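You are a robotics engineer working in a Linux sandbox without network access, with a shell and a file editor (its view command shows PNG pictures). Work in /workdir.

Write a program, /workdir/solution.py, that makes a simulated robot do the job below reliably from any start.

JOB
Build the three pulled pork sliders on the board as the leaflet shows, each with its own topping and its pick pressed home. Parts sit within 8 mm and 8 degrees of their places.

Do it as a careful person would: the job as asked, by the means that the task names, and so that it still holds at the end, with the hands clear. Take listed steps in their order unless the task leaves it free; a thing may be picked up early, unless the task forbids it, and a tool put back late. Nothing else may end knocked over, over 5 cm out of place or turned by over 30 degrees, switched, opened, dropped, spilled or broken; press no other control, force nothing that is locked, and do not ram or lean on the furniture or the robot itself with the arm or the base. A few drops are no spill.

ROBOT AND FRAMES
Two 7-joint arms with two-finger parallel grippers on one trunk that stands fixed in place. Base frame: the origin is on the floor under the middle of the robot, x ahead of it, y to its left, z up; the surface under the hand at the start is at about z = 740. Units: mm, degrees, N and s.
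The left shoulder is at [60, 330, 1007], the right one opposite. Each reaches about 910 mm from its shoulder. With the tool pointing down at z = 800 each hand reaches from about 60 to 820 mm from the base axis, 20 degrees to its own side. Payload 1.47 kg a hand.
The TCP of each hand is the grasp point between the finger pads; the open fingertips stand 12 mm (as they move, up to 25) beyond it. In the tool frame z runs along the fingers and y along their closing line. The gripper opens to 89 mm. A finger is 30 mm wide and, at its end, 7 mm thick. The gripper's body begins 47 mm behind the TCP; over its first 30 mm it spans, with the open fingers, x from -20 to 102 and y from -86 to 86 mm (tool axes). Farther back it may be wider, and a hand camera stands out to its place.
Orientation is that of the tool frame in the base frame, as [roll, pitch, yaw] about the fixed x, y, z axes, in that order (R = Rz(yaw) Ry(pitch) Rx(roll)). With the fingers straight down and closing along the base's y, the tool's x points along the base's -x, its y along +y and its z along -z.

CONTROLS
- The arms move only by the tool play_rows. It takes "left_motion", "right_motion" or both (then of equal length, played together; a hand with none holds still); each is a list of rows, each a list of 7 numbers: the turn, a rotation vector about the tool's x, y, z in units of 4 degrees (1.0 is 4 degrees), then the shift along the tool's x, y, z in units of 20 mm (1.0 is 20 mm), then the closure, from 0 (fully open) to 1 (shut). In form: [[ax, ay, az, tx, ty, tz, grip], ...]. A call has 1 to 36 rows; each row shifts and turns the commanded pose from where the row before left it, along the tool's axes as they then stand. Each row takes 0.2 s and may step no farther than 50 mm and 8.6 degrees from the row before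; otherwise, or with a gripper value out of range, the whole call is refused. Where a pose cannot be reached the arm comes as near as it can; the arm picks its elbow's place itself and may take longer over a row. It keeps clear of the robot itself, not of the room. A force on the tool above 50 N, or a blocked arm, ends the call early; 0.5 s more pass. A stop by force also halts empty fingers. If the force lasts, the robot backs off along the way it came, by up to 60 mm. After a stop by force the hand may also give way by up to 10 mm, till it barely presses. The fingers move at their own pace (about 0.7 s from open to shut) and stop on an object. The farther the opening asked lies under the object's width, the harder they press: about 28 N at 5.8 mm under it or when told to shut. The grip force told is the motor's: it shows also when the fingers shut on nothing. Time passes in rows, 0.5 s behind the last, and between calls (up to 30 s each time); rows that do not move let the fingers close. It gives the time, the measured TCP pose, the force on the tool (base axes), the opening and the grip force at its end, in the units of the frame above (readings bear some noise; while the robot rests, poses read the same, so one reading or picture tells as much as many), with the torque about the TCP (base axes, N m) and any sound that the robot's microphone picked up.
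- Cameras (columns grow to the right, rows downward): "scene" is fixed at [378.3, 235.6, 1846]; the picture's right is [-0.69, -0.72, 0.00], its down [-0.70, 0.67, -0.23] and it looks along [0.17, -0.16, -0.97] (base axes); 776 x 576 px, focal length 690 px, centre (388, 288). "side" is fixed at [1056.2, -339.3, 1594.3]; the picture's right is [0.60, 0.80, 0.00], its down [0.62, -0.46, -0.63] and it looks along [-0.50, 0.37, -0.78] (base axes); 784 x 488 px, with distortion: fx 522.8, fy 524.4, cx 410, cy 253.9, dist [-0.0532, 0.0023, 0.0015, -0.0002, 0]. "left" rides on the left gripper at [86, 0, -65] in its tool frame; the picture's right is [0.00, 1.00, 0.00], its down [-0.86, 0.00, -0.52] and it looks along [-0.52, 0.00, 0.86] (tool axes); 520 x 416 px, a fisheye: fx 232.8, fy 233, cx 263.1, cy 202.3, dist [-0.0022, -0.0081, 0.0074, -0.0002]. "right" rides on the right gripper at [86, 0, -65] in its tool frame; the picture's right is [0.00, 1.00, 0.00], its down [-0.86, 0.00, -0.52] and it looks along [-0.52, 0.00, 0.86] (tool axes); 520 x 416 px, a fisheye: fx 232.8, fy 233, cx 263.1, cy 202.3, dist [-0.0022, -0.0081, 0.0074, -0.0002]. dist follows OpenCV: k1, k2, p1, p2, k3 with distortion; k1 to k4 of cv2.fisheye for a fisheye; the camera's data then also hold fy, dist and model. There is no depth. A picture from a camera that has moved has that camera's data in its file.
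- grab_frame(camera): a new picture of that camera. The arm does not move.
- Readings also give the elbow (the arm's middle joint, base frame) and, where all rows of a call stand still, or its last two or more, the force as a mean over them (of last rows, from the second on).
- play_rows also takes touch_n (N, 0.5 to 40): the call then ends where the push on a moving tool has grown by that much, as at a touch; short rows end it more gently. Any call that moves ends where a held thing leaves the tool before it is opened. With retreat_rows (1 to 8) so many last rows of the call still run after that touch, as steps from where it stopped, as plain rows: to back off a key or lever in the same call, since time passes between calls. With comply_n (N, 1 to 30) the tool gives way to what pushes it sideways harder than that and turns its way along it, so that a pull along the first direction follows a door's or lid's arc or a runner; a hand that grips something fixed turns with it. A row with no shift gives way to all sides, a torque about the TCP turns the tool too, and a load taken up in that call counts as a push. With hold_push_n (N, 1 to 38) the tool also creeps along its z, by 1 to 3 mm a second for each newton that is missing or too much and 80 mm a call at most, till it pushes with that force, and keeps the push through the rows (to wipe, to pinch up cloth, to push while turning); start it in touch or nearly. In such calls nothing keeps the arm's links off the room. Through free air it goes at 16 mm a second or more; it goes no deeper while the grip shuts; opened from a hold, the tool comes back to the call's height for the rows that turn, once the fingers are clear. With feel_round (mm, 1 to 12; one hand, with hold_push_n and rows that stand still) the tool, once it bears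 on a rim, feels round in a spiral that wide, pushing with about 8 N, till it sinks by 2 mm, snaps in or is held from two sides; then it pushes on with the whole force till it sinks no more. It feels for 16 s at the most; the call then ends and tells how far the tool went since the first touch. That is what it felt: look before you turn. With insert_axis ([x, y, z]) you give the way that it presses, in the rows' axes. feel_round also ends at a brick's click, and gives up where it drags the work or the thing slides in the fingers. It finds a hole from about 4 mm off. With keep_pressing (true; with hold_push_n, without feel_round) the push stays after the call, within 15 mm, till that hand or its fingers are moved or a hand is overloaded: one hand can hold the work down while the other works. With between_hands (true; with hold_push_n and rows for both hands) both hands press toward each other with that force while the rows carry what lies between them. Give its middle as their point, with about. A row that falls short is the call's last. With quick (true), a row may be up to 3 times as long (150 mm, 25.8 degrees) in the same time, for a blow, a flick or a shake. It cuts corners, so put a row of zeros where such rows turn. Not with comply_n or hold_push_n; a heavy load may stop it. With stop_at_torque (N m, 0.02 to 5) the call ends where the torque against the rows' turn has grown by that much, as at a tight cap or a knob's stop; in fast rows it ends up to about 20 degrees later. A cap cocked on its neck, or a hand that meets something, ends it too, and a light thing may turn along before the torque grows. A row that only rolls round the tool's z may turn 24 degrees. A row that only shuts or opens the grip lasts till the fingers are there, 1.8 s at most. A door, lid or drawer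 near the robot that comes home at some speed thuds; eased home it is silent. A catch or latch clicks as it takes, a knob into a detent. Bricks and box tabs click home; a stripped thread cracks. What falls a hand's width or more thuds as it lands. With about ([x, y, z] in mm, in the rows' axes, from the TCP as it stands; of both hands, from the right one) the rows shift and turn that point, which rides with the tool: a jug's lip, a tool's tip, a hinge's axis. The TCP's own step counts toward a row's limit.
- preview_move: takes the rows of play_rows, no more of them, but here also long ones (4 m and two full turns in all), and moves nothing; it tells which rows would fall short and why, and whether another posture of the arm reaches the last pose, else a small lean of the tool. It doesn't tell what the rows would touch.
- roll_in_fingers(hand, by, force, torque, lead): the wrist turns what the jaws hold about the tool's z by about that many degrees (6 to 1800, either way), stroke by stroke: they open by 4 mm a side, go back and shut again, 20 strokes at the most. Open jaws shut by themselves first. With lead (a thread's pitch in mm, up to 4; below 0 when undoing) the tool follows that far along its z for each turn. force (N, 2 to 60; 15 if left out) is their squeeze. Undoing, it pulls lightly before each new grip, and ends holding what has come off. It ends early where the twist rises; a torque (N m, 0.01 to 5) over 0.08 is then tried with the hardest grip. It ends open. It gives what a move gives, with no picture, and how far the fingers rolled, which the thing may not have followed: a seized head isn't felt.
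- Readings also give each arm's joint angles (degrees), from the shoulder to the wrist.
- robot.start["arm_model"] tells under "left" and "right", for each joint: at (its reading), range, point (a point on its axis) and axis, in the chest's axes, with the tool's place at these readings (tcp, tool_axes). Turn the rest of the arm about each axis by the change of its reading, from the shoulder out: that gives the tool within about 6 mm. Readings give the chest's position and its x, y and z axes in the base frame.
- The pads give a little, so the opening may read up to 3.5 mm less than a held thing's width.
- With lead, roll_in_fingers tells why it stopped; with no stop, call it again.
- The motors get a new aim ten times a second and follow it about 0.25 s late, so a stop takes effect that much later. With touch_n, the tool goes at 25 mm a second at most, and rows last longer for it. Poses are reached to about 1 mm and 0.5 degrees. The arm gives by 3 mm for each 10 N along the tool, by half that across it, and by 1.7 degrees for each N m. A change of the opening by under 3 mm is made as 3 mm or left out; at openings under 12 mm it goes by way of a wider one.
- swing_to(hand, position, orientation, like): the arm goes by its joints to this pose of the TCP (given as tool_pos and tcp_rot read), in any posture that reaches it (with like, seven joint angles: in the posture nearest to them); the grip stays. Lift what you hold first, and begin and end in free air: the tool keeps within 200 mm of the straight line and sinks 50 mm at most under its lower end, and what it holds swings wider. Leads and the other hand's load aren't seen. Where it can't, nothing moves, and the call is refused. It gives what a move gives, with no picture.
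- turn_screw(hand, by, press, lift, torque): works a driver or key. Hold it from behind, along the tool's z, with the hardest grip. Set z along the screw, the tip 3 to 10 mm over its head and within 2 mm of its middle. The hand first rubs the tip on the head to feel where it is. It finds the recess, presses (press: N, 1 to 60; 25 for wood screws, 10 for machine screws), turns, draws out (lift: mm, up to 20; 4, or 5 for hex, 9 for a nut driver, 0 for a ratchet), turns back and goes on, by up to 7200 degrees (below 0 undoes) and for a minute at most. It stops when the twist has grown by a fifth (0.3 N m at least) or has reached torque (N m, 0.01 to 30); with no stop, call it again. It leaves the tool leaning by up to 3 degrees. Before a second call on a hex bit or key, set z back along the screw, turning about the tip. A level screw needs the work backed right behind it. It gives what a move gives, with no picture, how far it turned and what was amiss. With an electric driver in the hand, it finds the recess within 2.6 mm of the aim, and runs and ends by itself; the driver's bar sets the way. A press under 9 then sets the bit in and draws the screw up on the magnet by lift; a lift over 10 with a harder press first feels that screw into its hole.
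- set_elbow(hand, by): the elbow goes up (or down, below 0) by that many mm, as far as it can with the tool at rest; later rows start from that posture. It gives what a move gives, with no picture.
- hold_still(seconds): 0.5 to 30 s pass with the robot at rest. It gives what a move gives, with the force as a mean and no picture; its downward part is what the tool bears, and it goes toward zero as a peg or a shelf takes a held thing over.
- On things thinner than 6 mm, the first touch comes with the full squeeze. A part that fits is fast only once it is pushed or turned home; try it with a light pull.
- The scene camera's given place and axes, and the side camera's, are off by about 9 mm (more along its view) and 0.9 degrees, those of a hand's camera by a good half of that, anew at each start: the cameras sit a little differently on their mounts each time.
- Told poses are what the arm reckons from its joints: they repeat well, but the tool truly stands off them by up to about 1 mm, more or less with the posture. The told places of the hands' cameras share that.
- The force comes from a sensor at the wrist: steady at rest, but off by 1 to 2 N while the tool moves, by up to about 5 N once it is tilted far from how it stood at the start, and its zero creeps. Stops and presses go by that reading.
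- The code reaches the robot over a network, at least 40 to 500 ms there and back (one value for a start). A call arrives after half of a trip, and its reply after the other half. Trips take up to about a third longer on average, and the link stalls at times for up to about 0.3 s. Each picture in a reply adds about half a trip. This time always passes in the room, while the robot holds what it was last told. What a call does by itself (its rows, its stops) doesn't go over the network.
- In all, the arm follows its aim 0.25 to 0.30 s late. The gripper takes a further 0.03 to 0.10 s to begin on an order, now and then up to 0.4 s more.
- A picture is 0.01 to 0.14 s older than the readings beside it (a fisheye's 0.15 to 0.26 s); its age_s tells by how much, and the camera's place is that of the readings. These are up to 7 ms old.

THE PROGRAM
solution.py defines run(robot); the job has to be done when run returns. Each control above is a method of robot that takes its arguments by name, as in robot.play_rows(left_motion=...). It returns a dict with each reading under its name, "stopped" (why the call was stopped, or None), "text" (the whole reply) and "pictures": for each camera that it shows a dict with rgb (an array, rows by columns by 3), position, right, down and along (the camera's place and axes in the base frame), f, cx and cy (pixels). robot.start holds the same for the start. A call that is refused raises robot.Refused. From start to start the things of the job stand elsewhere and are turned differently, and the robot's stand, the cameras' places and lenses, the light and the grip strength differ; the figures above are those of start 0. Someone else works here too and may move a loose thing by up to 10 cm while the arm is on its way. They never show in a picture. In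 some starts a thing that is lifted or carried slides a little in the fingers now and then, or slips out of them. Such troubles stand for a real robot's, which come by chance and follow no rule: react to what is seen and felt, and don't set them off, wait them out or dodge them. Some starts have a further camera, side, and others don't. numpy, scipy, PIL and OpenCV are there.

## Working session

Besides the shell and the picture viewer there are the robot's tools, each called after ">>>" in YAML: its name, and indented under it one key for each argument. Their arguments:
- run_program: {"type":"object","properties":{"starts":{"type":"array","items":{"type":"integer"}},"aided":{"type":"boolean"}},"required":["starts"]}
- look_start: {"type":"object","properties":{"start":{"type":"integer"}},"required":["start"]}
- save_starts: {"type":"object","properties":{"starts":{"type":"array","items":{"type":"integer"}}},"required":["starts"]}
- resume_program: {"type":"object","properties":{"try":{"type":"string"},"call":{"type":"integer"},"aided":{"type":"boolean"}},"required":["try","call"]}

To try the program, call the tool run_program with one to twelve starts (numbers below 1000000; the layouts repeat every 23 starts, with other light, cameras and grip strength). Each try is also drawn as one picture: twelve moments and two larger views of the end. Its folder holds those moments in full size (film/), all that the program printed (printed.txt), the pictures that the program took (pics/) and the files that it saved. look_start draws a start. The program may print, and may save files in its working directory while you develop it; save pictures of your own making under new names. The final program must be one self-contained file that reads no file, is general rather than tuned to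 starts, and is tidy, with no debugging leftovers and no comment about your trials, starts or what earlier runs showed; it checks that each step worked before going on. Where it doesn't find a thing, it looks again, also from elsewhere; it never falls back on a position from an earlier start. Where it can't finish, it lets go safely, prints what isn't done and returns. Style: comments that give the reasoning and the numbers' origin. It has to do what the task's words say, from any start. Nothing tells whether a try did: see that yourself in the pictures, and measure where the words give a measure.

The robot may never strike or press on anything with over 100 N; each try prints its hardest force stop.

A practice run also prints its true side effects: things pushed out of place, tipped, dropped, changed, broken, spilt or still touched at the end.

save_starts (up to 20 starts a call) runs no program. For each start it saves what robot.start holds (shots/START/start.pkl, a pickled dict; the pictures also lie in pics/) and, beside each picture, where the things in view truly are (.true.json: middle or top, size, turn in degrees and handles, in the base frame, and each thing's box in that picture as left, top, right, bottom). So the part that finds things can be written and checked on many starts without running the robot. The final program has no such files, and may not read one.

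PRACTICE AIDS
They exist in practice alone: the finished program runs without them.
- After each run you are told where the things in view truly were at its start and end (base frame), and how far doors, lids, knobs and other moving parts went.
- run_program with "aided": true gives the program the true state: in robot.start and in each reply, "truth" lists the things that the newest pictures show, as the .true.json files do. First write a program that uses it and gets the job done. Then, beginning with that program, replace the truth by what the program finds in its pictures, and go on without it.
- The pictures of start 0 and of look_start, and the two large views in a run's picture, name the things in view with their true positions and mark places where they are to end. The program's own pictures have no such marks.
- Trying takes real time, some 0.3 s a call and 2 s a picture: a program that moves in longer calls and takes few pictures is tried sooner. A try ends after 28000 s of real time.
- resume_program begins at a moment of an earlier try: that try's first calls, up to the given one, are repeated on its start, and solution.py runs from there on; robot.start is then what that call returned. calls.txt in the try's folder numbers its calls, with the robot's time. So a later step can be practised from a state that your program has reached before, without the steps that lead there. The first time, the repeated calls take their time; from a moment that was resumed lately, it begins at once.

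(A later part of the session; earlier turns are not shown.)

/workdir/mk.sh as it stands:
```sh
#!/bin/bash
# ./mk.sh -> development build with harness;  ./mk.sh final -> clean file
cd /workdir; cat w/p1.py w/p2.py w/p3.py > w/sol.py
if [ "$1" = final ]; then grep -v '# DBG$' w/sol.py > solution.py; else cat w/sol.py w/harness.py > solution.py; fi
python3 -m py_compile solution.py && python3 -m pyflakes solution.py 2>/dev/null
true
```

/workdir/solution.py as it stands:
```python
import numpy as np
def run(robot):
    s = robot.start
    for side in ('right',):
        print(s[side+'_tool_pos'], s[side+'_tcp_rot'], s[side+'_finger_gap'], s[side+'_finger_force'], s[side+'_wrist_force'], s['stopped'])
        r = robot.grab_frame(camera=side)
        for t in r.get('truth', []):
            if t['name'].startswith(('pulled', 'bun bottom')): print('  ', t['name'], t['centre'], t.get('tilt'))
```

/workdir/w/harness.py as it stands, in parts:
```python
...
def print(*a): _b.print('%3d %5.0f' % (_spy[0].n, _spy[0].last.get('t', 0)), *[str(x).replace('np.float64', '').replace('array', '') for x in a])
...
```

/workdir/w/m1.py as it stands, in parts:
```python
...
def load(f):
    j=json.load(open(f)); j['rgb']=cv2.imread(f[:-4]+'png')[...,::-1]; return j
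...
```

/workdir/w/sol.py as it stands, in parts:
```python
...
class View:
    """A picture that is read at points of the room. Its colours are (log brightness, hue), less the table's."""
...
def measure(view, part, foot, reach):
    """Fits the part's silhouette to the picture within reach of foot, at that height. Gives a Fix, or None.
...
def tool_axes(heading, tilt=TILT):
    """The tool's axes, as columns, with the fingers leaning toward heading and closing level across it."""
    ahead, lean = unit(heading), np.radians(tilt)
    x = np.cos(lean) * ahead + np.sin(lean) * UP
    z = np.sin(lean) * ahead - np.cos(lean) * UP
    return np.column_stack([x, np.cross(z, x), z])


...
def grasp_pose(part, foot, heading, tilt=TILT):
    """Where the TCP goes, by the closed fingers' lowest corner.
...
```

```bash
cd /workdir && cp w/final_v2.py solution.py; ls runs/*/data.pkl | wc -l; ls runs/*/data.pkl | sed 's/_start.*//' | sort | uniq -c | awk '{printf "%s:%s ", $2, $1}' | sed 's#runs/##g'; echo; nproc; cat w/res.py | head -40; cat w/lib.py | head -30
```

```text
121
009:4 011:2 012:3 013:10 015:12 016:1 017:1 018:1 020:6 021:1 022:1 023:1 024:1 025:1 026:1 027:1 028:1 029:1 030:1 031:5 035:1 036:8 037:3 038:4 040:1 042:6 046:8 047:4 052:2 053:1 054:2 055:2 056:2 057:4 058:2 059:4 060:3 063:1 067:1 068:1 069:3 070:3 
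2
# usage: res.py RUN CALL [extra.py]  -> solution.py that resumes with the job's state
import sys,pickle,base64,subprocess,numpy as np,os
run,call=sys.argv[1],int(sys.argv[2]); subprocess.run(['/workdir/mk.sh'])
D=pickle.load(open(f'/workdir/runs/{run}/data.pkl','rb')); past=[d for d in D if d['n']<=call]
S=pickle.load(open(f"/workdir/shots/{run.split('start')[1]}/start.pkl",'rb'))
known={}
st=dict(board=past[-1]['board'].tolist(),stacks=past[-1]['stacks'],mounts=[[d['mount'] for d in D if d['cam']==c and d['mount'] is not None][-1].tolist() for c in ('left','right')],model=S['arm_model'],chest=S['chest position'],call=call)
open('/workdir/solution.py','a').write(f'''
import base64 as _64
_st = _pickle.loads(_64.b64decode({base64.b64encode(pickle.dumps(st))!r}))
def _extra(self): pass
def _prepare(self):
    self.robot.start = dict(self.robot.start, arm_model=_st['model']); self.robot.start['chest position'] = _st['chest']; _spy[0].n = _st['call']
    self.board = np.array(_st['board']); self.stacks = [[next(p for p in PARTS if p.name == n) for n in s] for s in _st['stacks']]
    for h, m in zip(self.hands, _st['mounts']):
        h.mount = np.array(m); h.asked_gap = h.gap - (1.5 if h.holds() else 0); h.parked = h.position[2] > 970
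    self.note(View(self.robot.grab_frame(camera="scene")["pictures"]["scene"]), PARTS, WORK_AREA)
    _extra(self)
Job.prepare = _prepare
'''+(open(sys.argv[3]).read() if len(sys.argv)>3 else ''))
import numpy as np, cv2, pickle
from scipy.spatial.transform import Rotation as Rot
np.set_printoptions(precision=1,suppress=True,linewidth=200)
SH={'left':np.array([60.,330,1007]),'right':np.array([60.,-330,1007])}
def orient(heading,tilt=0.):
    """tool x toward heading (deg), tool z leaning by tilt toward heading"""
    h,t=np.radians(heading),np.radians(tilt)
    d=np.array([np.cos(h),np.sin(h),0]); up=np.array([0,0,1.])
    z=np.sin(t)*d-np.cos(t)*up; x=np.cos(t)*d+np.sin(t)*up
    return np.column_stack([x,np.cross(z,x),z])
class Arm:
    def __init__(s,robot,side):
        s.r=robot; s.side=side; s.last=robot.start; s.grip=0.; s.sync()
    def sync(s):
        s.p=np.array(s.last[s.side+'_tool_pos'],float); s.R=Rot.from_euler('xyz',s.last[s.side+'_tcp_rot'],degrees=True).as_matrix()
        y=s.R[:,1]; h=np.degrees(np.arctan2(y[0],-y[1]))
        lo=-200 if s.side=='left' else -160
        s.h=(h-lo)%360+lo
        d=np.array([np.cos(np.radians(h)),np.sin(np.radians(h)),0]); s.t=np.degrees(np.arctan2(s.R[:,2]@d,-s.R[2,2]))
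    def g(s,k): return s.last[s.side+'_'+k]
    def rows(s,p,h,t,step=40,turn=7.5):
        p=np.array(p,float)
        n=max(1,int(np.ceil(max(np.linalg.norm(p-s.p)/step,np.hypot(h-s.h,t-s.t)/turn))))
        out=[]; Rc=s.R
        for i in range(1,n+1):
            Rn=orient(s.h+(h-s.h)*i/n,s.t+(t-s.t)*i/n)
            out.append([*(Rot.from_matrix(Rc.T@Rn).as_rotvec(degrees=True)/4),*(Rc.T@(p-s.p)/n/20),s.grip]); Rc=Rn
        return out
    def play(s,rows,**k):
        for i in range(0,len(rows),36):
```

```bash
cd /workdir && cat > w/y1.py <<'EOF'
# statistics of the held part in the 'present' pictures: true place relative to the fingers, and what measure() says
import sys,glob,pickle,cv2,numpy as np
sys.path.insert(0,'/workdir/w'); from final_v2 import *
out=[]
NAME={'bun bottom':BOTTOM,'pulled pork portion':PORK,'coleslaw portion':COLESLAW,'pickle slice':PICKLE,'onion slice':ONION,'bun top':TOP}
for f in sorted(glob.glob('/workdir/runs/*/data.pkl')):
    try: D=pickle.load(open(f,'rb'))
    except Exception as e: continue
    for k,d in enumerate(D):
        if 'tag' not in d or 'present' not in d['tag'][:2] or not d.get('state') or not d['truth']: continue
        st=d['state']
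        c=[t for t in d['truth'] if t['name'] in NAME and np.linalg.norm(np.array(t['centre'])-st['position'])<48]
        if not c or st['gap']<30: continue
        t=min(c,key=lambda t:np.linalg.norm(np.array(t['centre'])-st['position'])); part=NAME[t['name']]
        heading=np.degrees(np.arctan2(st['axes'][0,1],-st['axes'][1,1]))
        reck=st['position']-grasp_pose(part,np.zeros(3),heading)
        true=np.array(t['centre'])-part.height/2*UP
        p=dict(d['pic']); p['rgb']=cv2.imdecode(p['rgb'],1)
        fix=measure(View(p,d['mount']),part,reck,9)
        e=(true-reck)@tool_axes(heading,0)*[1,1,-1]
        out.append((f.split('/')[-2],k,part.name,e,t['tilt'],None if not fix else ((fix.foot-reck)@tool_axes(heading,0),fix.swell,fix.support)))
pickle.dump(out,open('/workdir/w/held.pkl','wb'))
EOF
time python3 w/y1.py; cat > w/y2.py <<'EOF'
import pickle,numpy as np
np.set_printoptions(precision=1,suppress=True,linewidth=200)
O=pickle.load(open('/workdir/w/held.pkl','rb')); print(len(O))
for n in sorted({o[2] for o in O}):
    S=[o for o in O if o[2]==n]; g=[o for o in S if abs(o[3][2])<2 and o[5]]
    sw=np.array([o[5][1] for o in g])
    print(n,len(S),'dz',np.percentile([o[3][2] for o in S],[0,5,50,95,100]),'swell of unslid: med %.2f sd %.2f min %.2f max %.2f'%(np.median(sw),sw.std(),sw.min(),sw.max()),'nofix',sum(o[5] is None for o in S))
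for o in O:
    if o[3][2]<-2.5 or o[4]>6 or (o[5] and abs(o[5][1])>1.2): print(o[0],o[1],o[2],o[3],'tilt',o[4],o[5] and (o[5][0][:2],round(o[5][1],2),round(o[5][2],2)))
EOF
python3 w/y2.py
```

```text
958
bun bottom 250 dz [-15.8  -2.3  -1.2   0.3   3.6] swell of unslid: med -2.20 sd 0.29 min -2.74 max -0.75 nofix 1
bun top 228 dz [-5.6 -2.4 -1.   0.3  1. ] swell of unslid: med -2.20 sd 0.47 min -3.20 max -0.09 nofix 0
coleslaw 77 dz [-3.8 -1.  -0.   1.   5.4] swell of unslid: med -0.53 sd 0.23 min -1.13 max -0.05 nofix 0
onion 78 dz [-1.1 -1.  -0.   1.5  3.1] swell of unslid: med -1.00 sd 0.15 min -1.46 max -0.68 nofix 0
pickle 77 dz [-4.1 -2.2 -0.7  0.5  4.5] swell of unslid: med -1.00 sd 0.55 min -2.76 max -0.47 nofix 0
pulled pork 248 dz [-10.4  -2.6  -0.5   0.6   4.9] swell of unslid: med -0.95 sd 0.29 min -2.13 max -0.08 nofix 0
012_start1 15 bun bottom [-1.2  0.3 -1.3] tilt 0 (array([0.7, 0.5]), np.float64(-2.11), np.float64(0.98))
012_start1 19 bun bottom [-1.2  0.  -1.9] tilt 0 (array([0.6, 0.7]), np.float64(-2.39), np.float64(0.94))
012_start1 23 bun bottom [-1.3  0.3 -0.4] tilt 0 (array([0.8, 0.3]), np.float64(-2.25), np.float64(0.88))
012_start1 31 pulled pork [-1.5 -0.3 -0.8] tilt 0 (array([-1.2,  0.1]), np.float64(-1.23), np.float64(0.75))
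012_start1 35 pulled pork [ 0.5 -0.1 -3.7] tilt 0 (array([ 1.6, -1. ]), np.float64(-1.59), np.float64(0.85))
012_start1 51 bun top [-0.6  0.7 -0.1] tilt 0 (array([2. , 1.2]), np.float64(-2.25), np.float64(0.77))
012_start1 55 bun top [-0.5 -0.4 -1.7] tilt 1 (array([3.2, 0.3]), np.float64(-2.52), np.float64(0.75))
012_start1 61 bun top [-0.5 -0.5 -0.8] tilt 0 (array([2.3, 0.6]), np.float64(-2.34), np.float64(0.77))
012_start3 17 bun bottom [-0.5  2.1 -1.5] tilt 1 (array([-0.1,  2.2]), np.float64(-2.54), np.float64(0.88))
012_start3 21 bun bottom [-0.2  2.2 -1.7] tilt 0 (array([0.7, 2.3]), np.float64(-2.53), np.float64(0.85))
012_start3 25 bun bottom [ 1.6  2.1 -0.3] tilt 0 (array([1.2, 2.7]), np.float64(-2.27), np.float64(1.0))
012_start3 29 pulled pork [-0.3  1.  -1.2] tilt 1 (array([0.5, 0.6]), np.float64(-1.48), np.float64(0.85))
012_start3 40 pulled pork [2.4 0.2 4.9] tilt 11 (array([-0.3,  0.4]), np.float64(0.68), np.float64(0.83))
012_start4 17 bun bottom [ 0.1 -0.6  0.3] tilt 0 (array([-1.2, -0.2]), np.float64(-2.05), np.float64(1.0))
012_start4 21 bun bottom [ 1.2 -0.6 -1.5] tilt 0 (array([-0.1, -0.1]), np.float64(-2.28), np.float64(1.0))
012_start4 25 bun bottom [ 1.2 -0.5 -1.2] tilt 1 (array([ 0.8, -0.1]), np.float64(-2.19), np.float64(0.98))
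012_start4 53 bun top [ 3.  -0.4 -2.4] tilt 1 (array([ 2.8, -0.3]), np.float64(-2.27), np.float64(0.83))
012_start4 57 bun top [ 3.1 -0.  -1.1] tilt 0 (array([2.9, 0.2]), np.float64(-2.16), np.float64(0.77))
012_start4 61 bun top [ 2.4 -0.1 -0.9] tilt 0 (array([ 2.5, -0.4]), np.float64(-2.06), np.float64(0.75))
013_start10 15 bun bottom [-0.  -0.1 -1.2] tilt 0 (array([-0.8, -1.1]), np.float64(-2.01), np.float64(0.94))
013_start10 19 bun bottom [ 0.5  0.4 -1.3] tilt 0 (array([ 0.1, -0.9]), np.float64(-2.49), np.float64(0.85))
013_start10 23 bun bottom [ 0.1  0.9 -0.7] tilt 0 (array([-0. , -0.5]), np.float64(-2.37), np.float64(0.9))
013_start10 31 pulled pork [ 0.5  0.3 -1.1] tilt 0 (array([ 1.7, -0.6]), np.float64(-1.33), np.float64(0.77))
013_start10 52 bun top [ 1.7  0.8 -1.3] tilt 0 (array([ 2.3, -0.1]), np.float64(-2.18), np.float64(0.81))
013_start10 56 bun top [ 1.8  0.9 -1.5] tilt 1 (array([ 3.3, -0.6]), np.float64(-2.45), np.float64(0.77))
013_start10 60 bun top [ 0.4  0.9 -1.3] tilt 1 (array([0.7, 0. ]), np.float64(-2.19), np.float64(0.73))
013_start3 15 bun bottom [-1.4  2.2 -1.5] tilt 2 (array([-0.2,  3.2]), np.float64(-2.41), np.float64(1.0))
013_start3 19 bun bottom [-0.5  1.8 -1. ] tilt 0 (array([0.6, 3.2]), np.float64(-2.43), np.float64(0.9))
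013_start3 23 bun bottom [-0.9  2.  -0.5] tilt 0 (array([-0.2,  3.6]), np.float64(-2.32), np.float64(0.96))
013_start3 31 pulled pork [ 0.9  0.8 -1.4] tilt 1 (array([1.2, 0.5]), np.float64(-1.22), np.float64(0.81))
013_start3 43 pickle [ 0.9  0.4 -0.5] tilt 1 (array([2.1, 0.1]), np.float64(-1.62), np.float64(0.88))
013_start3 51 bun top [ 0.2  2.8 -1.8] tilt 0 (array([2.1, 3.3]), np.float64(-2.37), np.float64(0.83))
013_start3 57 bun top [ 1.8  1.4 -4.8] tilt 4 (array([4.6, 3.3]), np.float64(-2.87), np.float64(0.75))
013_start3 61 bun top [ 0.7  1.7 -0.5] tilt 0 (array([2.7, 3.1]), np.float64(-2.12), np.float64(0.77))
013_start5 15 bun bottom [-0.3  0.8  0.2] tilt 3 (array([-0.8,  1.1]), np.float64(-2.28), np.float64(0.94))
013_start5 19 bun bottom [ 0.1 -0.3 -2. ] tilt 0 (array([0.2, 0.5]), np.float64(-2.46), np.float64(0.98))
013_start5 23 bun bottom [-0.4  0.5 -0.6] tilt 0 (array([-0.1,  1.1]), np.float64(-2.43), np.float64(0.88))
013_start5 31 pulled pork [-0.8  0.8 -1.1] tilt 0 (array([1.2, 0.2]), np.float64(-1.3), np.float64(0.81))
013_start5 43 pickle [ 0.9  0.9 -0.2] tilt 0 (array([2.5, 0.1]), np.float64(-1.34), np.float64(0.88))
013_start5 51 bun top [ 1.3  0.3 -1.4] tilt 0 (array([0.7, 1.5]), np.float64(-2.39), np.float64(0.94))
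013_start5 55 bun top [ 0.5  0.4 -0.5] tilt 0 (array([-0. ,  1.5]), np.float64(-2.23), np.float64(0.88))
013_start5 59 bun top [-0.4  1.  -1.2] tilt 0 (array([0.9, 1.4]), np.float64(-2.61), np.float64(0.79))
013_start6 15 bun bottom [ 0.6  0.5 -0.4] tilt 1 (array([-0. ,  0.1]), np.float64(-2.11), np.float64(0.9))
013_start6 19 bun bottom [-0.2  0.  -1.1] tilt 1 (array([-0.2,  0.2]), np.float64(-2.5), np.float64(0.94))
013_start6 23 bun bottom [-1.7 -0.2 -1.1] tilt 0 (array([-1.7,  0.4]), np.float64(-2.33), np.float64(0.9))
013_start6 33 pulled pork [-1.1  0.6 -0.1] tilt 0 (array([0.1, 1.1]), np.float64(-1.24), np.float64(0.83))
013_start6 41 onion [-1.1  0.9 -0.2] tilt 1 (array([0.1, 0.5]), np.float64(-1.39), np.float64(0.85))
013_start6 45 pickle [ 0.6  0.1 -0. ] tilt 0 (array([2.6, 0. ]), np.float64(-1.25), np.float64(0.88))
013_start6 57 bun top [ 0.3  0.3 -1.1] tilt 0 (array([1.9, 0.4]), np.float64(-2.16), np.float64(0.77))
013_start6 61 bun top [ 1.5 -0.5 -1. ] tilt 0 (array([1.9, 0.4]), np.float64(-2.32), np.float64(0.85))
013_start6 65 bun top [ 1. -0. -1.] tilt 0 (array([1.4, 0.8]), np.float64(-2.31), np.float64(0.75))
013_start9 15 bun bottom [-1.6  0.9 -1.4] tilt 0 (array([-0.4,  0.5]), np.float64(-2.03), np.float64(0.98))
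013_start9 19 bun bottom [-1.1 -0.2  0. ] tilt 1 (array([-1.1,  0.1]), np.float64(-1.81), np.float64(0.96))
013_start9 23 bun bottom [-2.   0.6 -1.1] tilt 0 (array([-0.5,  0.6]), np.float64(-2.18), np.float64(0.98))
013_start9 51 bun top [ 0.3  0.3 -0.5] tilt 0 (array([2.5, 0. ]), np.float64(-1.93), np.float64(0.75))
013_start9 55 bun top [ 0.  -0.4 -1.6] tilt 0 (array([2.5, 0.1]), np.float64(-1.94), np.float64(0.75))
013_start9 59 bun top [ 0.3  0.6 -0.1] tilt 0 (array([3. , 0.3]), np.float64(-1.94), np.float64(0.75))
015_start11 15 bun bottom [-1.5 -1.1 -1.6] tilt 0 (array([-1.3, -1.5]), np.float64(-2.31), np.float64(0.9))
015_start11 19 bun bottom [-1.4 -0.7 -1.3] tilt 0 (array([-0.7, -1.3]), np.float64(-2.27), np.float64(0.92))
015_start11 23 bun bottom [-1.1  0.2 -1. ] tilt 0 (array([-0.9, -1.3]), np.float64(-2.16), np.float64(0.98))
015_start11 51 bun top [ 0.8 -1.6 -1. ] tilt 0 (array([ 2.1, -2.3]), np.float64(-2.41), np.float64(0.77))
015_start11 55 bun top [ 0.7 -0.7 -0.3] tilt 0 (array([ 2.6, -2. ]), np.float64(-2.37), np.float64(0.75))
015_start11 59 bun top [ 0.4 -0.6 -1.6] tilt 0 (array([ 1.6, -1.6]), np.float64(-2.29), np.float64(0.73))
015_start12 15 bun bottom [ 0.7 -0.9 -1.4] tilt 1 (array([ 0.1, -0. ]), np.float64(-2.57), np.float64(1.0))
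015_start12 19 bun bottom [ 1.2 -0.1 -2.3] tilt 0 (array([0.8, 0.3]), np.float64(-2.45), np.float64(0.96))
015_start12 23 bun bottom [ 1.2  0.4 -1.9] tilt 1 (array([-0.2,  0.4]), np.float64(-2.4), np.float64(1.0))
015_start12 46 coleslaw [-0.7  0.3 -3.8] tilt 0 (array([0.9, 1.5]), np.float64(-1.05), np.float64(0.96))
015_start12 61 bun top [ 1.8 -1.  -1.2] tilt 0 (array([1.9, 0.5]), np.float64(-2.19), np.float64(0.69))
015_start12 65 bun top [ 2.3 -1.  -1.4] tilt 0 (array([ 3.3, -0. ]), np.float64(-2.26), np.float64(0.69))
015_start12 69 bun top [ 3.2  0.3 -0.6] tilt 1 (array([3.8, 0.7]), np.float64(-2.2), np.float64(0.75))
015_start13 15 bun bottom [-1.5  0.7 -1.2] tilt 0 (array([-0.2, -0.6]), np.float64(-2.37), np.float64(0.9))
015_start13 19 bun bottom [-1.5  0.5  2.9] tilt 2 (array([-2.7, -1.2]), np.float64(-1.5), np.float64(0.88))
015_start13 23 bun bottom [-2.2  0.4 -1.5] tilt 1 (array([-0.6, -1. ]), np.float64(-2.49), np.float64(0.88))
015_start13 44 coleslaw [ 2.9 -0.2  5.4] tilt 20 (array([1.2, 0. ]), np.float64(0.07), np.float64(0.71))
015_start13 60 bun bottom [0.7 0.9 0.1] tilt 0 (array([ 1.3, -0.2]), np.float64(-2.26), np.float64(0.77))
015_start13 63 bun bottom [0.2 0.4 1.3] tilt 0 (array([ 0.1, -0.5]), np.float64(-2.28), np.float64(0.88))
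015_start13 66 bun bottom [ 0.3 -0.3 -0.5] tilt 0 (array([ 0.9, -0.4]), np.float64(-2.4), np.float64(0.81))
015_start13 69 bun bottom [-0.  -0.9 -0.1] tilt 1 (array([ 0.4, -0.9]), np.float64(-2.37), np.float64(0.85))
015_start13 72 bun bottom [-0.1 -1.1 -0.5] tilt 0 (array([ 0.7, -0.5]), np.float64(-2.65), np.float64(0.75))
015_start14 15 bun bottom [-1.9 -0.6 -0.5] tilt 0 (array([-0. , -0.3]), np.float64(-2.35), np.float64(0.92))
015_start14 19 bun bottom [-0.6 -0.2 -1.6] tilt 0 (array([ 0.3, -0.9]), np.float64(-2.32), np.float64(0.9))
015_start14 23 bun bottom [-1.1  0.1 -1.9] tilt 0 (array([ 0.1, -0.3]), np.float64(-2.53), np.float64(0.88))
015_start14 51 bun top [-0.8 -0.2 -1.4] tilt 0 (array([2.4, 0. ]), np.float64(-2.44), np.float64(0.71))
015_start14 55 bun top [ 0.4 -0.4 -0.5] tilt 0 (array([ 3. , -0.6]), np.float64(-2.37), np.float64(0.73))
015_start14 59 bun top [-0.7 -0.1 -0.4] tilt 0 (array([ 2.3, -0.2]), np.float64(-2.35), np.float64(0.75))
015_start15 15 bun bottom [ 0.  -0.6 -0.1] tilt 0 (array([-1. , -1.1]), np.float64(-2.04), np.float64(0.94))
015_start15 19 bun bottom [ 0.3 -0.1 -1.5] tilt 0 (array([ 0.4, -0.5]), np.float64(-2.19), np.float64(0.83))
015_start15 23 bun bottom [ 0.9  0.  -1.1] tilt 0 (array([ 0.6, -1. ]), np.float64(-2.35), np.float64(0.96))
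015_start15 30 pulled pork [-0.3  1.5 -4.3] tilt 5 (array([ 2.2, -1.1]), np.float64(-0.85), np.float64(0.77))
015_start15 32 pulled pork [-0.4  0.9 -4.7] tilt 6 (array([ 2.7, -1.3]), np.float64(-1.08), np.float64(0.77))
015_start16 15 bun bottom [ 0.5  0.1 -0.6] tilt 1 (array([0.5, 1.5]), np.float64(-2.21), np.float64(0.96))
015_start16 19 bun bottom [ 0.3 -0.2 -0.8] tilt 0 (array([0.4, 1.1]), np.float64(-2.21), np.float64(0.85))
015_start16 23 bun bottom [ 1.3 -0.2 -1.8] tilt 0 (array([1.6, 0.5]), np.float64(-2.41), np.float64(0.96))
015_start16 53 bun top [ 2.  -0.3 -0.5] tilt 0 (array([2.2, 1. ]), np.float64(-2.27), np.float64(0.81))
015_start16 57 bun top [ 2.2 -0.1 -1.8] tilt 0 (array([4.2, 0.7]), np.float64(-2.26), np.float64(0.71))
015_start16 61 bun top [ 1.3 -0.2 -0.9] tilt 0 (array([3.4, 0.8]), np.float64(-2.2), np.float64(0.77))
015_start17 15 bun bottom [ 0.7  0.6 -1.2] tilt 1 (array([0.4, 0.6]), np.float64(-2.07), np.float64(0.98))
015_start17 19 bun bottom [ 0.2  0.2 -1.8] tilt 1 (array([-0.3,  0.4]), np.float64(-2.08), np.float64(1.0))
015_start17 23 bun bottom [ 1.2 -0.7 -1.6] tilt 0 (array([0.8, 0.5]), np.float64(-2.18), np.float64(1.0))
015_start17 51 bun top [ 1.6  0.  -1.6] tilt 0 (array([2.7, 0.6]), np.float64(-2.19), np.float64(0.77))
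015_start17 55 bun top [ 1.5  0.4 -1.7] tilt 0 (array([3.3, 0.5]), np.float64(-2.34), np.float64(0.73))
015_start17 59 bun top [ 0.2  0.8 -0.8] tilt 0 (array([0.5, 0.5]), np.float64(-2.03), np.float64(0.79))
015_start18 15 bun bottom [-0.6 -0.1 -0.9] tilt 0 (array([-0.2,  0.1]), np.float64(-2.12), np.float64(0.96))
015_start18 19 bun bottom [-1.2  0.8 -1.7] tilt 0 (array([-0.2,  0.7]), np.float64(-2.29), np.float64(0.94))
015_start18 23 bun bottom [-0.4 -0.3 -0.7] tilt 0 (array([-0.4, -0. ]), np.float64(-2.28), np.float64(0.98))
015_start18 53 bun top [-0.4 -0.1 -0.6] tilt 0 (array([ 1.4, -0.2]), np.float64(-2.23), np.float64(0.73))
015_start18 57 bun top [-0.3 -0.4 -0.6] tilt 0 (array([ 1.9, -0.6]), np.float64(-2.32), np.float64(0.75))
015_start18 61 bun top [ 0.1 -0.1 -1.2] tilt 0 (array([2.3, 0.1]), np.float64(-2.55), np.float64(0.77))
015_start19 15 bun bottom [-0.8 -0.4 -1.4] tilt 0 (array([ 0.3, -1.4]), np.float64(-2.27), np.float64(0.96))
015_start19 19 bun bottom [-0.2 -0.8 -1.5] tilt 0 (array([ 0.5, -1.4]), np.float64(-2.49), np.float64(0.92))
015_start19 23 bun bottom [-0.6 -0.4 -1.4] tilt 1 (array([ 0.4, -1.6]), np.float64(-2.29), np.float64(0.88))
015_start19 46 pickle [ 0.3 -0.1 -1.7] tilt 1 (array([2., 0.]), np.float64(-1.89), np.float64(0.9))
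015_start19 54 bun top [ 1.1 -1.1 -3.7] tilt 2 (array([ 1.1, -1.6]), np.float64(-2.65), np.float64(0.79))
015_start19 58 bun top [ 0.1  0.2 -3. ] tilt 1 (array([ 1.1, -0.7]), np.float64(-2.72), np.float64(0.75))
015_start19 62 bun top [ 2.   0.5 -1.6] tilt 0 (array([ 4.2, -1. ]), np.float64(-2.34), np.float64(0.77))
015_start20 15 bun bottom [ 0.5 -0.9 -1.5] tilt 0 (array([ 0.6, -0.4]), np.float64(-2.41), np.float64(0.98))
015_start20 19 bun bottom [ 1.3  0.2 -2.2] tilt 0 (array([1. , 0.4]), np.float64(-2.5), np.float64(0.94))
015_start20 23 bun bottom [ 1.4  0.1 -1.5] tilt 0 (array([ 0.7, -0.6]), np.float64(-2.3), np.float64(0.94))
015_start20 51 bun top [ 0.3  0.1 -0.3] tilt 0 (array([1.5, 0.1]), np.float64(-2.26), np.float64(0.73))
015_start20 55 bun top [ 1.6  0.4 -1. ] tilt 0 (array([2.6, 0.1]), np.float64(-2.27), np.float64(0.73))
015_start20 59 bun top [ 0.5 -0.3 -0.4] tilt 1 (array([1.3, 0. ]), np.float64(-2.37), np.float64(0.77))
015_start7 15 bun bottom [-1.  -1.2 -2.3] tilt 0 (array([-0.6, -0.5]), np.float64(-2.43), np.float64(0.94))
015_start7 19 bun bottom [-0.5 -1.1 -1.9] tilt 0 (array([ 0. , -0.1]), np.float64(-2.55), np.float64(0.9))
015_start7 23 bun bottom [-0.5 -0.7 -1. ] tilt 1 (array([-0.3,  0. ]), np.float64(-2.28), np.float64(1.0))
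015_start7 38 pulled pork [-0.4  0.7 -1.6] tilt 1 (array([ 1. , -0.4]), np.float64(-1.21), np.float64(0.83))
015_start7 45 coleslaw [-1.   0.5 -0.3] tilt 179 (array([-0.2,  0.4]), np.float64(-1.0), np.float64(1.0))
015_start7 57 bun top [ 0.5 -1.1 -0.6] tilt 0 (array([ 1.9, -0.2]), np.float64(-2.54), np.float64(0.77))
015_start7 61 bun top [-0.6 -0.2 -1.3] tilt 0 (array([ 1.6, -0.2]), np.float64(-2.47), np.float64(0.69))
015_start7 65 bun top [ 2.4  1.3 -1.3] tilt 0 (array([4.7, 1.5]), np.float64(-2.46), np.float64(0.77))
015_start8 15 bun bottom [-2.2 -0.5 -1.9] tilt 0 (array([-1.2, -0.3]), np.float64(-2.26), np.float64(0.98))
015_start8 19 bun bottom [ 0.8  0.1 -2.1] tilt 1 (array([0.9, 0.2]), np.float64(-2.28), np.float64(0.96))
015_start8 23 bun bottom [-1.5  0.7 -0.5] tilt 0 (array([-0.6, -0.1]), np.float64(-2.37), np.float64(0.92))
015_start8 27 pulled pork [-1.8 -0.9 -0.2] tilt 1 (array([-2. , -0.5]), np.float64(-2.04), np.float64(0.79))
015_start8 31 pulled pork [-0.1 -0.5  0.3] tilt 1 (array([ 0.1, -0. ]), np.float64(-1.45), np.float64(0.79))
015_start8 42 pulled pork [ 1.1 -0.4  3.9] tilt 10 (array([ 0.2, -0.6]), np.float64(0.51), np.float64(0.79))
< truncated lines 143-429 >
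...p.float64(-2.34), np.float64(0.77))
047_start216 127 bun top [-0.6 -0.5 -1.5] tilt 0 (array([1.3, 0.5]), np.float64(-2.3), np.float64(0.75))
047_start216 131 bun top [ 0.4 -0.9 -1.1] tilt 1 (array([ 1.4, -0.7]), np.float64(-2.3), np.float64(0.73))
047_start225 15 bun bottom [ 1.5 -0.6 -1.7] tilt 0 (array([1.1, 0. ]), np.float64(-1.99), np.float64(1.0))
047_start225 34 bun bottom [ 1.8 -1.7 -0.1] tilt 0 (array([ 0.5, -0.2]), np.float64(-2.08), np.float64(0.94))
047_start225 38 bun bottom [ 0.4 -0.2  0. ] tilt 1 (array([-0.4, -0.2]), np.float64(-1.96), np.float64(0.96))
047_start225 111 pickle [ 2.1 -0.8 -1.1] tilt 0 (array([1.5, 0.9]), np.float64(-1.74), np.float64(0.83))
047_start225 119 bun top [ 2.5 -0.6  0.7] tilt 0 (array([1.3, 0.2]), np.float64(-1.5), np.float64(0.81))
047_start225 140 bun top [ 4.5 -0.6 -0.3] tilt 0 (array([5.3, 0.1]), np.float64(-2.23), np.float64(0.75))
047_start225 152 bun top [ 1.1 -0.2 -1.8] tilt 1 (array([2.6, 0.1]), np.float64(-2.27), np.float64(0.75))
047_start249 15 bun bottom [-1.2 -2.3 -1.2] tilt 0 (array([ 0.9, -1.9]), np.float64(-2.25), np.float64(1.0))
047_start249 19 bun bottom [-2.2 -1.3 -1.6] tilt 1 (array([-0. , -1.9]), np.float64(-2.41), np.float64(0.96))
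047_start249 34 bun bottom [-1.6 -1.  -0.5] tilt 0 (array([ 0.2, -1.9]), np.float64(-2.13), np.float64(0.85))
047_start249 84 pickle [2.  0.4 0.1] tilt 1 (array([4.1, 0.3]), np.float64(-2.09), np.float64(0.71))
047_start249 101 bun top [-0.4 -1.5 -0.4] tilt 0 (array([ 1.5, -2.3]), np.float64(-1.49), np.float64(0.94))
047_start249 105 bun top [-0.4 -0.2 -0.6] tilt 0 (array([ 2.2, -0. ]), np.float64(-2.04), np.float64(0.9))
047_start249 109 bun top [-1.7 -1.2 -0.4] tilt 0 (array([ 1.6, -1.5]), np.float64(-2.04), np.float64(0.77))
057_start203 15 bun bottom [-0.7 -0.6 -0.8] tilt 0 (array([-1.3, -0.8]), np.float64(-1.8), np.float64(0.92))
057_start203 34 bun bottom [ 0.5  1.1 -0.8] tilt 1 (array([ 0.4, -0.5]), np.float64(-2.17), np.float64(0.96))
057_start203 53 bun bottom [ 0.7  0.9 -0.1] tilt 0 (array([ 0.6, -0.2]), np.float64(-1.91), np.float64(1.0))
057_start203 61 pulled pork [ 0.1  0.8 -0.3] tilt 0 (array([0.9, 0. ]), np.float64(-1.35), np.float64(0.9))
057_start203 81 bun top [ 1.2 -0.1 -1.7] tilt 0 (array([ 1.7, -0.3]), np.float64(-2.29), np.float64(0.77))
057_start203 100 bun top [ 1.   0.5 -1.2] tilt 0 (array([ 1.9, -0.7]), np.float64(-2.06), np.float64(0.79))
057_start203 121 bun top [-1.5  1.1  0.2] tilt 1 (array([-1.4, -0.9]), np.float64(-1.2), np.float64(0.85))
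057_start206 30 bun bottom [-0.5 -0.2 -1.8] tilt 0 (array([ 0.4, -1. ]), np.float64(-2.02), np.float64(0.92))
057_start206 42 bun bottom [ 0.8  0.1 -0.8] tilt 0 (array([-0.3,  0.5]), np.float64(-1.82), np.float64(0.88))
057_start206 54 bun bottom [ 0.6  0.4 -0.6] tilt 0 (array([-0. ,  0.7]), np.float64(-1.92), np.float64(0.94))
057_start206 98 bun top [ 1.4 -0.3 -1.6] tilt 1 (array([0.9, 0.6]), np.float64(-1.46), np.float64(0.88))
057_start225 15 bun bottom [1.6 0.1 0. ] tilt 1 (array([-0.3,  0.3]), np.float64(-2.14), np.float64(0.92))
057_start225 19 bun bottom [ 2.1 -0.7 -0.9] tilt 0 (array([1. , 0.1]), np.float64(-1.65), np.float64(1.0))
057_start225 31 bun bottom [ 2.2  0.2 -0.9] tilt 0 (array([ 0.5, -0.2]), np.float64(-1.89), np.float64(1.0))
057_start225 59 bun top [ 2.2  0.2 -0.7] tilt 1 (array([0.9, 0.4]), np.float64(-1.26), np.float64(1.0))
057_start225 78 bun top [ 2.5 -0.8 -0.9] tilt 0 (array([ 2.6, -1.1]), np.float64(-1.55), np.float64(0.79))
057_start225 90 bun top [ 1.8 -0.6 -1.2] tilt 1 (array([2.3, 0.3]), np.float64(-2.41), np.float64(0.77))
057_start251 30 bun bottom [ 0.3 -0.4 -1.3] tilt 1 (array([ 0.5, -0.6]), np.float64(-2.07), np.float64(0.92))
057_start251 34 bun bottom [ 1.8 -0.   0.1] tilt 0 (array([ 1.4, -0.3]), np.float64(-1.68), np.float64(0.94))
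057_start251 61 bun bottom [ 1.9 -0.4 -0.7] tilt 0 (array([ 2.3, -0.5]), np.float64(-2.17), np.float64(0.94))
057_start251 69 pulled pork [-0.9  0.6  0.2] tilt 1 (array([-0.5,  0.3]), np.float64(-1.21), np.float64(0.9))
057_start251 124 pickle [2.4 0.4 4.5] tilt 10 (array([2.3, 0.7]), np.float64(-1.19), np.float64(0.77))
057_start251 141 bun top [ 1.9  0.5 -0.3] tilt 0 (array([2.7, 0.3]), np.float64(-2.49), np.float64(0.77))
057_start251 145 bun top [ 0.8  0.3 -0.2] tilt 0 (array([ 2.1, -0.1]), np.float64(-1.94), np.float64(0.83))
057_start251 157 bun top [ 1.3 -0.2 -1.8] tilt 0 (array([2.5, 0.1]), np.float64(-2.35), np.float64(0.75))
059_start203 15 bun bottom [ 0.1 -0.6 -1.1] tilt 0 (array([-0.2, -1.5]), np.float64(-1.95), np.float64(0.98))
059_start203 19 bun bottom [-0.5  0.6 -0.5] tilt 0 (array([-0.2, -0.6]), np.float64(-2.03), np.float64(0.94))
059_start203 23 bun bottom [ 0.5  0.6 -1. ] tilt 1 (array([ 0.8, -1. ]), np.float64(-1.88), np.float64(0.81))
059_start203 35 pulled pork [-0.6  0.9 -1.2] tilt 1 (array([ 1.7, -0.2]), np.float64(-1.21), np.float64(0.92))
059_start203 82 bun top [-0.8 -0.1 -1.6] tilt 0 (array([ 0.3, -1. ]), np.float64(-1.96), np.float64(0.83))
059_start203 86 bun top [ 0.8  0.4 -0.2] tilt 0 (array([ 1.3, -0.7]), np.float64(-1.89), np.float64(0.77))
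059_start203 90 bun top [ 0.9  0.1 -0.9] tilt 0 (array([ 2.7, -0.8]), np.float64(-1.98), np.float64(0.81))
059_start226 15 bun bottom [ 0.1 -1.1  0.2] tilt 0 (array([-1. , -1.4]), np.float64(-1.56), np.float64(0.94))
059_start226 19 bun bottom [-1.7 -0.8 -1.2] tilt 0 (array([-2. , -1.9]), np.float64(-1.94), np.float64(0.83))
059_start226 23 bun bottom [-0.8 -1.1 -2. ] tilt 1 (array([-0.7, -1.3]), np.float64(-1.95), np.float64(0.94))
059_start226 27 pulled pork [-1.  -0.5 -1.6] tilt 0 (array([ 1.9, -0.4]), np.float64(-1.4), np.float64(0.79))
059_start226 50 onion [-2.3 -0.3  2.8] tilt 9 (array([-1.3,  0.5]), np.float64(-0.97), np.float64(0.81))
059_start226 62 pickle [-0.9 -0.3  0.1] tilt 0 (array([ 1.9, -0. ]), np.float64(-1.28), np.float64(0.88))
059_start226 78 bun top [ 0.9  0.  -0.2] tilt 1 (array([ 0.3, -0.8]), np.float64(-1.37), np.float64(0.96))
059_start226 82 bun top [1.7 0.2 0.3] tilt 1 (array([ 1.9, -0.4]), np.float64(-1.82), np.float64(0.81))
059_start226 86 bun top [ 2.  -0.  -0.3] tilt 0 (array([ 2.4, -0.6]), np.float64(-1.83), np.float64(0.77))
059_start228 15 bun bottom [-1.  -1.2 -0.6] tilt 0 (array([-0.3, -0.6]), np.float64(-2.07), np.float64(0.98))
059_start228 19 bun bottom [-2.3 -0.5 -0.6] tilt 0 (array([-1.2, -0.4]), np.float64(-1.99), np.float64(1.0))
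059_start228 23 bun bottom [ 4.2 -1.   0. ] tilt 1 (array([ 4.9, -0.7]), np.float64(-2.06), np.float64(1.0))
059_start228 31 pulled pork [-0.3  0.   0. ] tilt 1 (array([ 0.4, -0.3]), np.float64(-1.23), np.float64(0.9))
059_start228 82 bun top [ 0.3 -0.9  0.1] tilt 0 (array([2.2, 0.1]), np.float64(-1.86), np.float64(0.83))
059_start228 86 bun top [-0.3 -0.5  0.3] tilt 0 (array([0.9, 0.1]), np.float64(-1.63), np.float64(0.83))
059_start228 90 bun top [-0.3 -0.7  0.2] tilt 1 (array([ 0.9, -0. ]), np.float64(-1.48), np.float64(0.88))
059_start251 15 bun bottom [ 1.3 -0.2 -0.9] tilt 0 (array([1.4, 0.4]), np.float64(-1.93), np.float64(0.98))
059_start251 19 bun bottom [ 1.8 -0.   1.2] tilt 0 (array([1.6, 0.8]), np.float64(-1.84), np.float64(0.92))
059_start251 23 bun bottom [-0.3 -0.9  0.2] tilt 0 (array([-0.5,  0.3]), np.float64(-1.73), np.float64(0.96))
059_start251 180 bun top [ 0.5 -0.3 -0.9] tilt 0 (array([1.7, 1. ]), np.float64(-2.47), np.float64(0.75))
059_start251 188 bun top [ 0.9 -0.4 -1.1] tilt 0 (array([2.5, 1. ]), np.float64(-2.66), np.float64(0.75))
060_start218 15 bun bottom [ 2.2 -0.5 -0.5] tilt 0 (array([0.7, 0.2]), np.float64(-1.47), np.float64(0.98))
060_start218 19 bun bottom [ 0.2 -0.1 -0.3] tilt 0 (array([-1.1,  0.7]), np.float64(-1.59), np.float64(1.0))
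060_start218 23 bun bottom [ 0.7 -0.2 -0.8] tilt 0 (array([0.3, 0.7]), np.float64(-1.5), np.float64(0.98))
060_start218 31 pulled pork [-0.1 -0.3 -0.2] tilt 0 (array([-0.5, -0.2]), np.float64(-1.35), np.float64(0.83))
060_start218 62 pickle [ 2.2  0.  -0.6] tilt 0 (array([-0.1, -0.1]), np.float64(-1.93), np.float64(0.71))
060_start218 70 bun top [ 2.5 -0.4 -0.2] tilt 0 (array([1.8, 0.7]), np.float64(-1.33), np.float64(0.83))
060_start218 74 bun top [ 1.5  0.5 -1.4] tilt 0 (array([2.4, 1.1]), np.float64(-1.88), np.float64(0.77))
060_start218 78 bun top [ 1.  -0.1 -0.1] tilt 0 (array([1.6, 0.8]), np.float64(-1.32), np.float64(0.77))
060_start239 15 bun bottom [ 1.2 -0.1 -1. ] tilt 0 (array([ 2. , -0.8]), np.float64(-1.95), np.float64(0.92))
060_start239 19 bun bottom [ 0.  -0.4  0.2] tilt 1 (array([ 0.8, -0.6]), np.float64(-2.15), np.float64(0.81))
060_start239 31 bun bottom [ 0.9 -0.4 -0.3] tilt 0 (array([ 0.6, -0.2]), np.float64(-1.56), np.float64(1.0))
060_start239 83 bun top [ 0.6 -0.  -1.1] tilt 1 (array([ 0.8, -0.7]), np.float64(-1.85), np.float64(0.75))
060_start239 87 bun top [ 0.4 -0.3  0.7] tilt 1 (array([ 0.9, -0.8]), np.float64(-1.34), np.float64(0.83))
060_start239 91 bun top [ 1.4  0.3 -0.3] tilt 0 (array([ 2.2, -1. ]), np.float64(-2.05), np.float64(0.81))
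060_start251 15 bun bottom [ 0.6 -0.5 -0.6] tilt 0 (array([0.7, 0.4]), np.float64(-2.08), np.float64(1.0))
060_start251 19 bun bottom [ 0.2  0.3 -1.2] tilt 0 (array([0.4, 0.1]), np.float64(-2.27), np.float64(0.94))
060_start251 23 bun bottom [ 0.2 -0.4  0.9] tilt 2 (array([-0.8,  0.2]), np.float64(-1.87), np.float64(1.0))
060_start251 27 pulled pork [-0.8  0.3 -0.9] tilt 1 (array([1.2, 0.7]), np.float64(-1.22), np.float64(0.85))
060_start251 49 onion [0.2 0.1 2.3] tilt 10 (array([-1. ,  0.8]), np.float64(-0.41), np.float64(0.98))
060_start251 63 pickle [-0.5 -0.4 -4. ] tilt 9 (array([2.1, 0.3]), np.float64(-2.01), np.float64(0.81))
060_start251 81 bun top [ 1.6 -0.4 -0.8] tilt 0 (array([ 2.5, -0.2]), np.float64(-2.67), np.float64(0.77))
060_start251 85 bun top [ 0.8 -0.1 -0.8] tilt 1 (array([2.6, 1.2]), np.float64(-2.2), np.float64(0.75))
060_start251 89 bun top [ 0.9  0.5 -1.1] tilt 0 (array([1.6, 0.8]), np.float64(-2.05), np.float64(0.77))
068_start307 15 bun bottom [-0.9 -0.  -1.2] tilt 0 (array([-0.9,  1.1]), np.float64(-1.65), np.float64(0.96))
068_start307 19 bun bottom [ 1.1  0.3 -0.4] tilt 0 (array([0.9, 1.1]), np.float64(-1.53), np.float64(1.0))
068_start307 23 bun bottom [-0.1  0.6 -1.6] tilt 3 (array([0.7, 1.5]), np.float64(-1.97), np.float64(0.98))
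068_start307 83 bun top [1.5 0.5 0.2] tilt 1 (array([1.5, 1.5]), np.float64(-1.22), np.float64(0.92))
068_start307 87 bun top [ 0.5 -0.1 -0.3] tilt 0 (array([1.4, 0.9]), np.float64(-1.61), np.float64(0.81))
068_start307 91 bun top [ 1.6  1.2 -0.8] tilt 0 (array([2.6, 1.4]), np.float64(-1.94), np.float64(0.79))
069_start300 16 bun bottom [0.3 0.1 0.4] tilt 0 (array([-0.5,  0.3]), np.float64(-1.38), np.float64(1.0))
069_start300 20 bun bottom [-0.5 -0.7  0.3] tilt 0 (array([-1.6,  0. ]), np.float64(-1.45), np.float64(0.94))
069_start300 24 bun bottom [-1.1 -0.7 -1.1] tilt 0 (array([-1.4, -0.1]), np.float64(-2.52), np.float64(0.85))
069_start300 56 bun top [ 1.4  0.2 -1. ] tilt 0 (array([2.3, 0.2]), np.float64(-2.46), np.float64(0.75))
069_start300 60 bun top [ 0.6  0.8 -0.4] tilt 0 (array([1.8, 0.7]), np.float64(-2.31), np.float64(0.77))
069_start300 64 bun top [ 0.3  0.3 -1.8] tilt 0 (array([1.2, 0.7]), np.float64(-2.0), np.float64(0.77))
069_start307 15 bun bottom [-0.2 -0.2 -0.7] tilt 0 (array([0.4, 1.1]), np.float64(-2.1), np.float64(0.81))
069_start307 19 bun bottom [-0.1 -0.7 -0.1] tilt 0 (array([-0.5,  0.5]), np.float64(-1.42), np.float64(0.94))
069_start307 23 bun bottom [1.3 0.9 0.2] tilt 0 (array([1.8, 1.1]), np.float64(-1.5), np.float64(0.94))
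069_start307 31 pulled pork [ 0.7  1.4 -0.8] tilt 0 (array([0.9, 1.3]), np.float64(-1.22), np.float64(0.75))
069_start307 59 bun top [ 1.3  0.1 -0.8] tilt 0 (array([1.4, 1.1]), np.float64(-1.38), np.float64(0.88))
069_start307 63 bun top [ 3.1  0.4 -0.4] tilt 0 (array([3.6, 1.5]), np.float64(-1.48), np.float64(0.81))
069_start307 67 bun top [ 2.   1.1 -5.2] tilt 2 (array([3. , 1.6]), np.float64(-1.97), np.float64(0.96))
069_start311 15 bun bottom [-0.2  0.  -0.4] tilt 0 (array([-0.1, -0.6]), np.float64(-2.05), np.float64(1.0))
069_start311 19 bun bottom [-0.2 -0.2 -0.8] tilt 1 (array([-0.6, -0.1]), np.float64(-2.09), np.float64(1.0))
069_start311 23 bun bottom [ 0.6  0.3 -1.5] tilt 0 (array([0.6, 0.1]), np.float64(-2.25), np.float64(0.98))
069_start311 31 pulled pork [ 0.4 -0.5 -2.4] tilt 0 (array([1.3, 0.7]), np.float64(-1.67), np.float64(0.79))
069_start311 54 bun top [-0.3  0.8  0.3] tilt 0 (array([-0. ,  0.7]), np.float64(-1.71), np.float64(0.75))
069_start311 58 bun top [ 1.3  0.  -4.5] tilt 2 (array([2.5, 0.4]), np.float64(-2.31), np.float64(0.79))
069_start311 62 bun top [ 1.7  0.5 -0.3] tilt 0 (array([1.9, 0.1]), np.float64(-1.61), np.float64(0.83))
070_start300 16 bun bottom [ 0.1 -0.5 -1.9] tilt 0 (array([ 0.7, -0.2]), np.float64(-2.69), np.float64(0.85))
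070_start300 20 bun bottom [-0.4  0.1  0.1] tilt 0 (array([-0.4,  0.1]), np.float64(-1.54), np.float64(0.98))
070_start300 24 bun bottom [-0.   0.1 -0.6] tilt 0 (array([-0.3,  0.2]), np.float64(-2.22), np.float64(0.98))
070_start300 53 bun top [ 1.   0.5 -0.6] tilt 0 (array([2.1, 0.4]), np.float64(-2.67), np.float64(0.77))
070_start300 58 bun top [ 1.7  0.1 -0.7] tilt 1 (array([2.7, 0. ]), np.float64(-2.37), np.float64(0.79))
070_start300 62 bun top [ 1.6 -0.6 -0.6] tilt 0 (array([ 2.8, -0.2]), np.float64(-2.41), np.float64(0.73))
070_start307 15 bun bottom [ 0.5 -0.1 -0.7] tilt 0 (array([-0.1,  0.7]), np.float64(-1.82), np.float64(1.0))
070_start307 19 bun bottom [ 1.   0.5 -0.5] tilt 0 (array([0.4, 0.8]), np.float64(-1.61), np.float64(0.96))
070_start307 23 bun bottom [ 2.9  0.6 -0.2] tilt 0 (array([2.4, 0.4]), np.float64(-1.75), np.float64(0.96))
070_start307 31 pulled pork [ 0.9  0.7 -1.9] tilt 0 (array([1.1, 0.9]), np.float64(-1.23), np.float64(0.79))
070_start307 35 pulled pork [ 0.6  0.5 -5.8] tilt 2 (array([2.2, 0. ]), np.float64(-1.99), np.float64(0.85))
070_start307 59 bun top [1.7 0.6 0. ] tilt 0 (array([0.8, 0.9]), np.float64(-1.84), np.float64(0.79))
070_start307 63 bun top [ 3.1  0.5 -2.7] tilt 2 (array([3.3, 0.4]), np.float64(-1.97), np.float64(0.81))
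070_start307 67 bun top [ 2.   0.8 -0.9] tilt 1 (array([2.2, 0.3]), np.float64(-2.22), np.float64(0.79))
070_start311 15 bun bottom [ 0.8  0.1 -1.2] tilt 0 (array([0.3, 0.6]), np.float64(-2.13), np.float64(1.0))
070_start311 19 bun bottom [-0.1 -0.2 -1.1] tilt 1 (array([-0.3,  0.1]), np.float64(-1.93), np.float64(0.98))
070_start311 23 bun bottom [ 0.   0.1 -0.1] tilt 0 (array([-0.3,  0.4]), np.float64(-1.93), np.float64(1.0))
070_start311 31 pulled pork [ 0.5  1.2 -0.6] tilt 0 (array([0.8, 0.7]), np.float64(-1.32), np.float64(0.77))
070_start311 66 pulled pork [  1.2  -0.1 -10.4] tilt 2 (array([ 4.8, -0.6]), np.float64(-2.49), np.float64(0.79))
070_start311 112 bun top [ 1.9  0.2 -0.4] tilt 0 (array([1.2, 0.6]), np.float64(-1.42), np.float64(0.98))
070_start311 120 bun top [ 1.9  0.3 -1.9] tilt 1 (array([3.2, 1. ]), np.float64(-2.14), np.float64(0.73))
real	0m47.217s
user	0m34.056s
sys	0m11.348s
```

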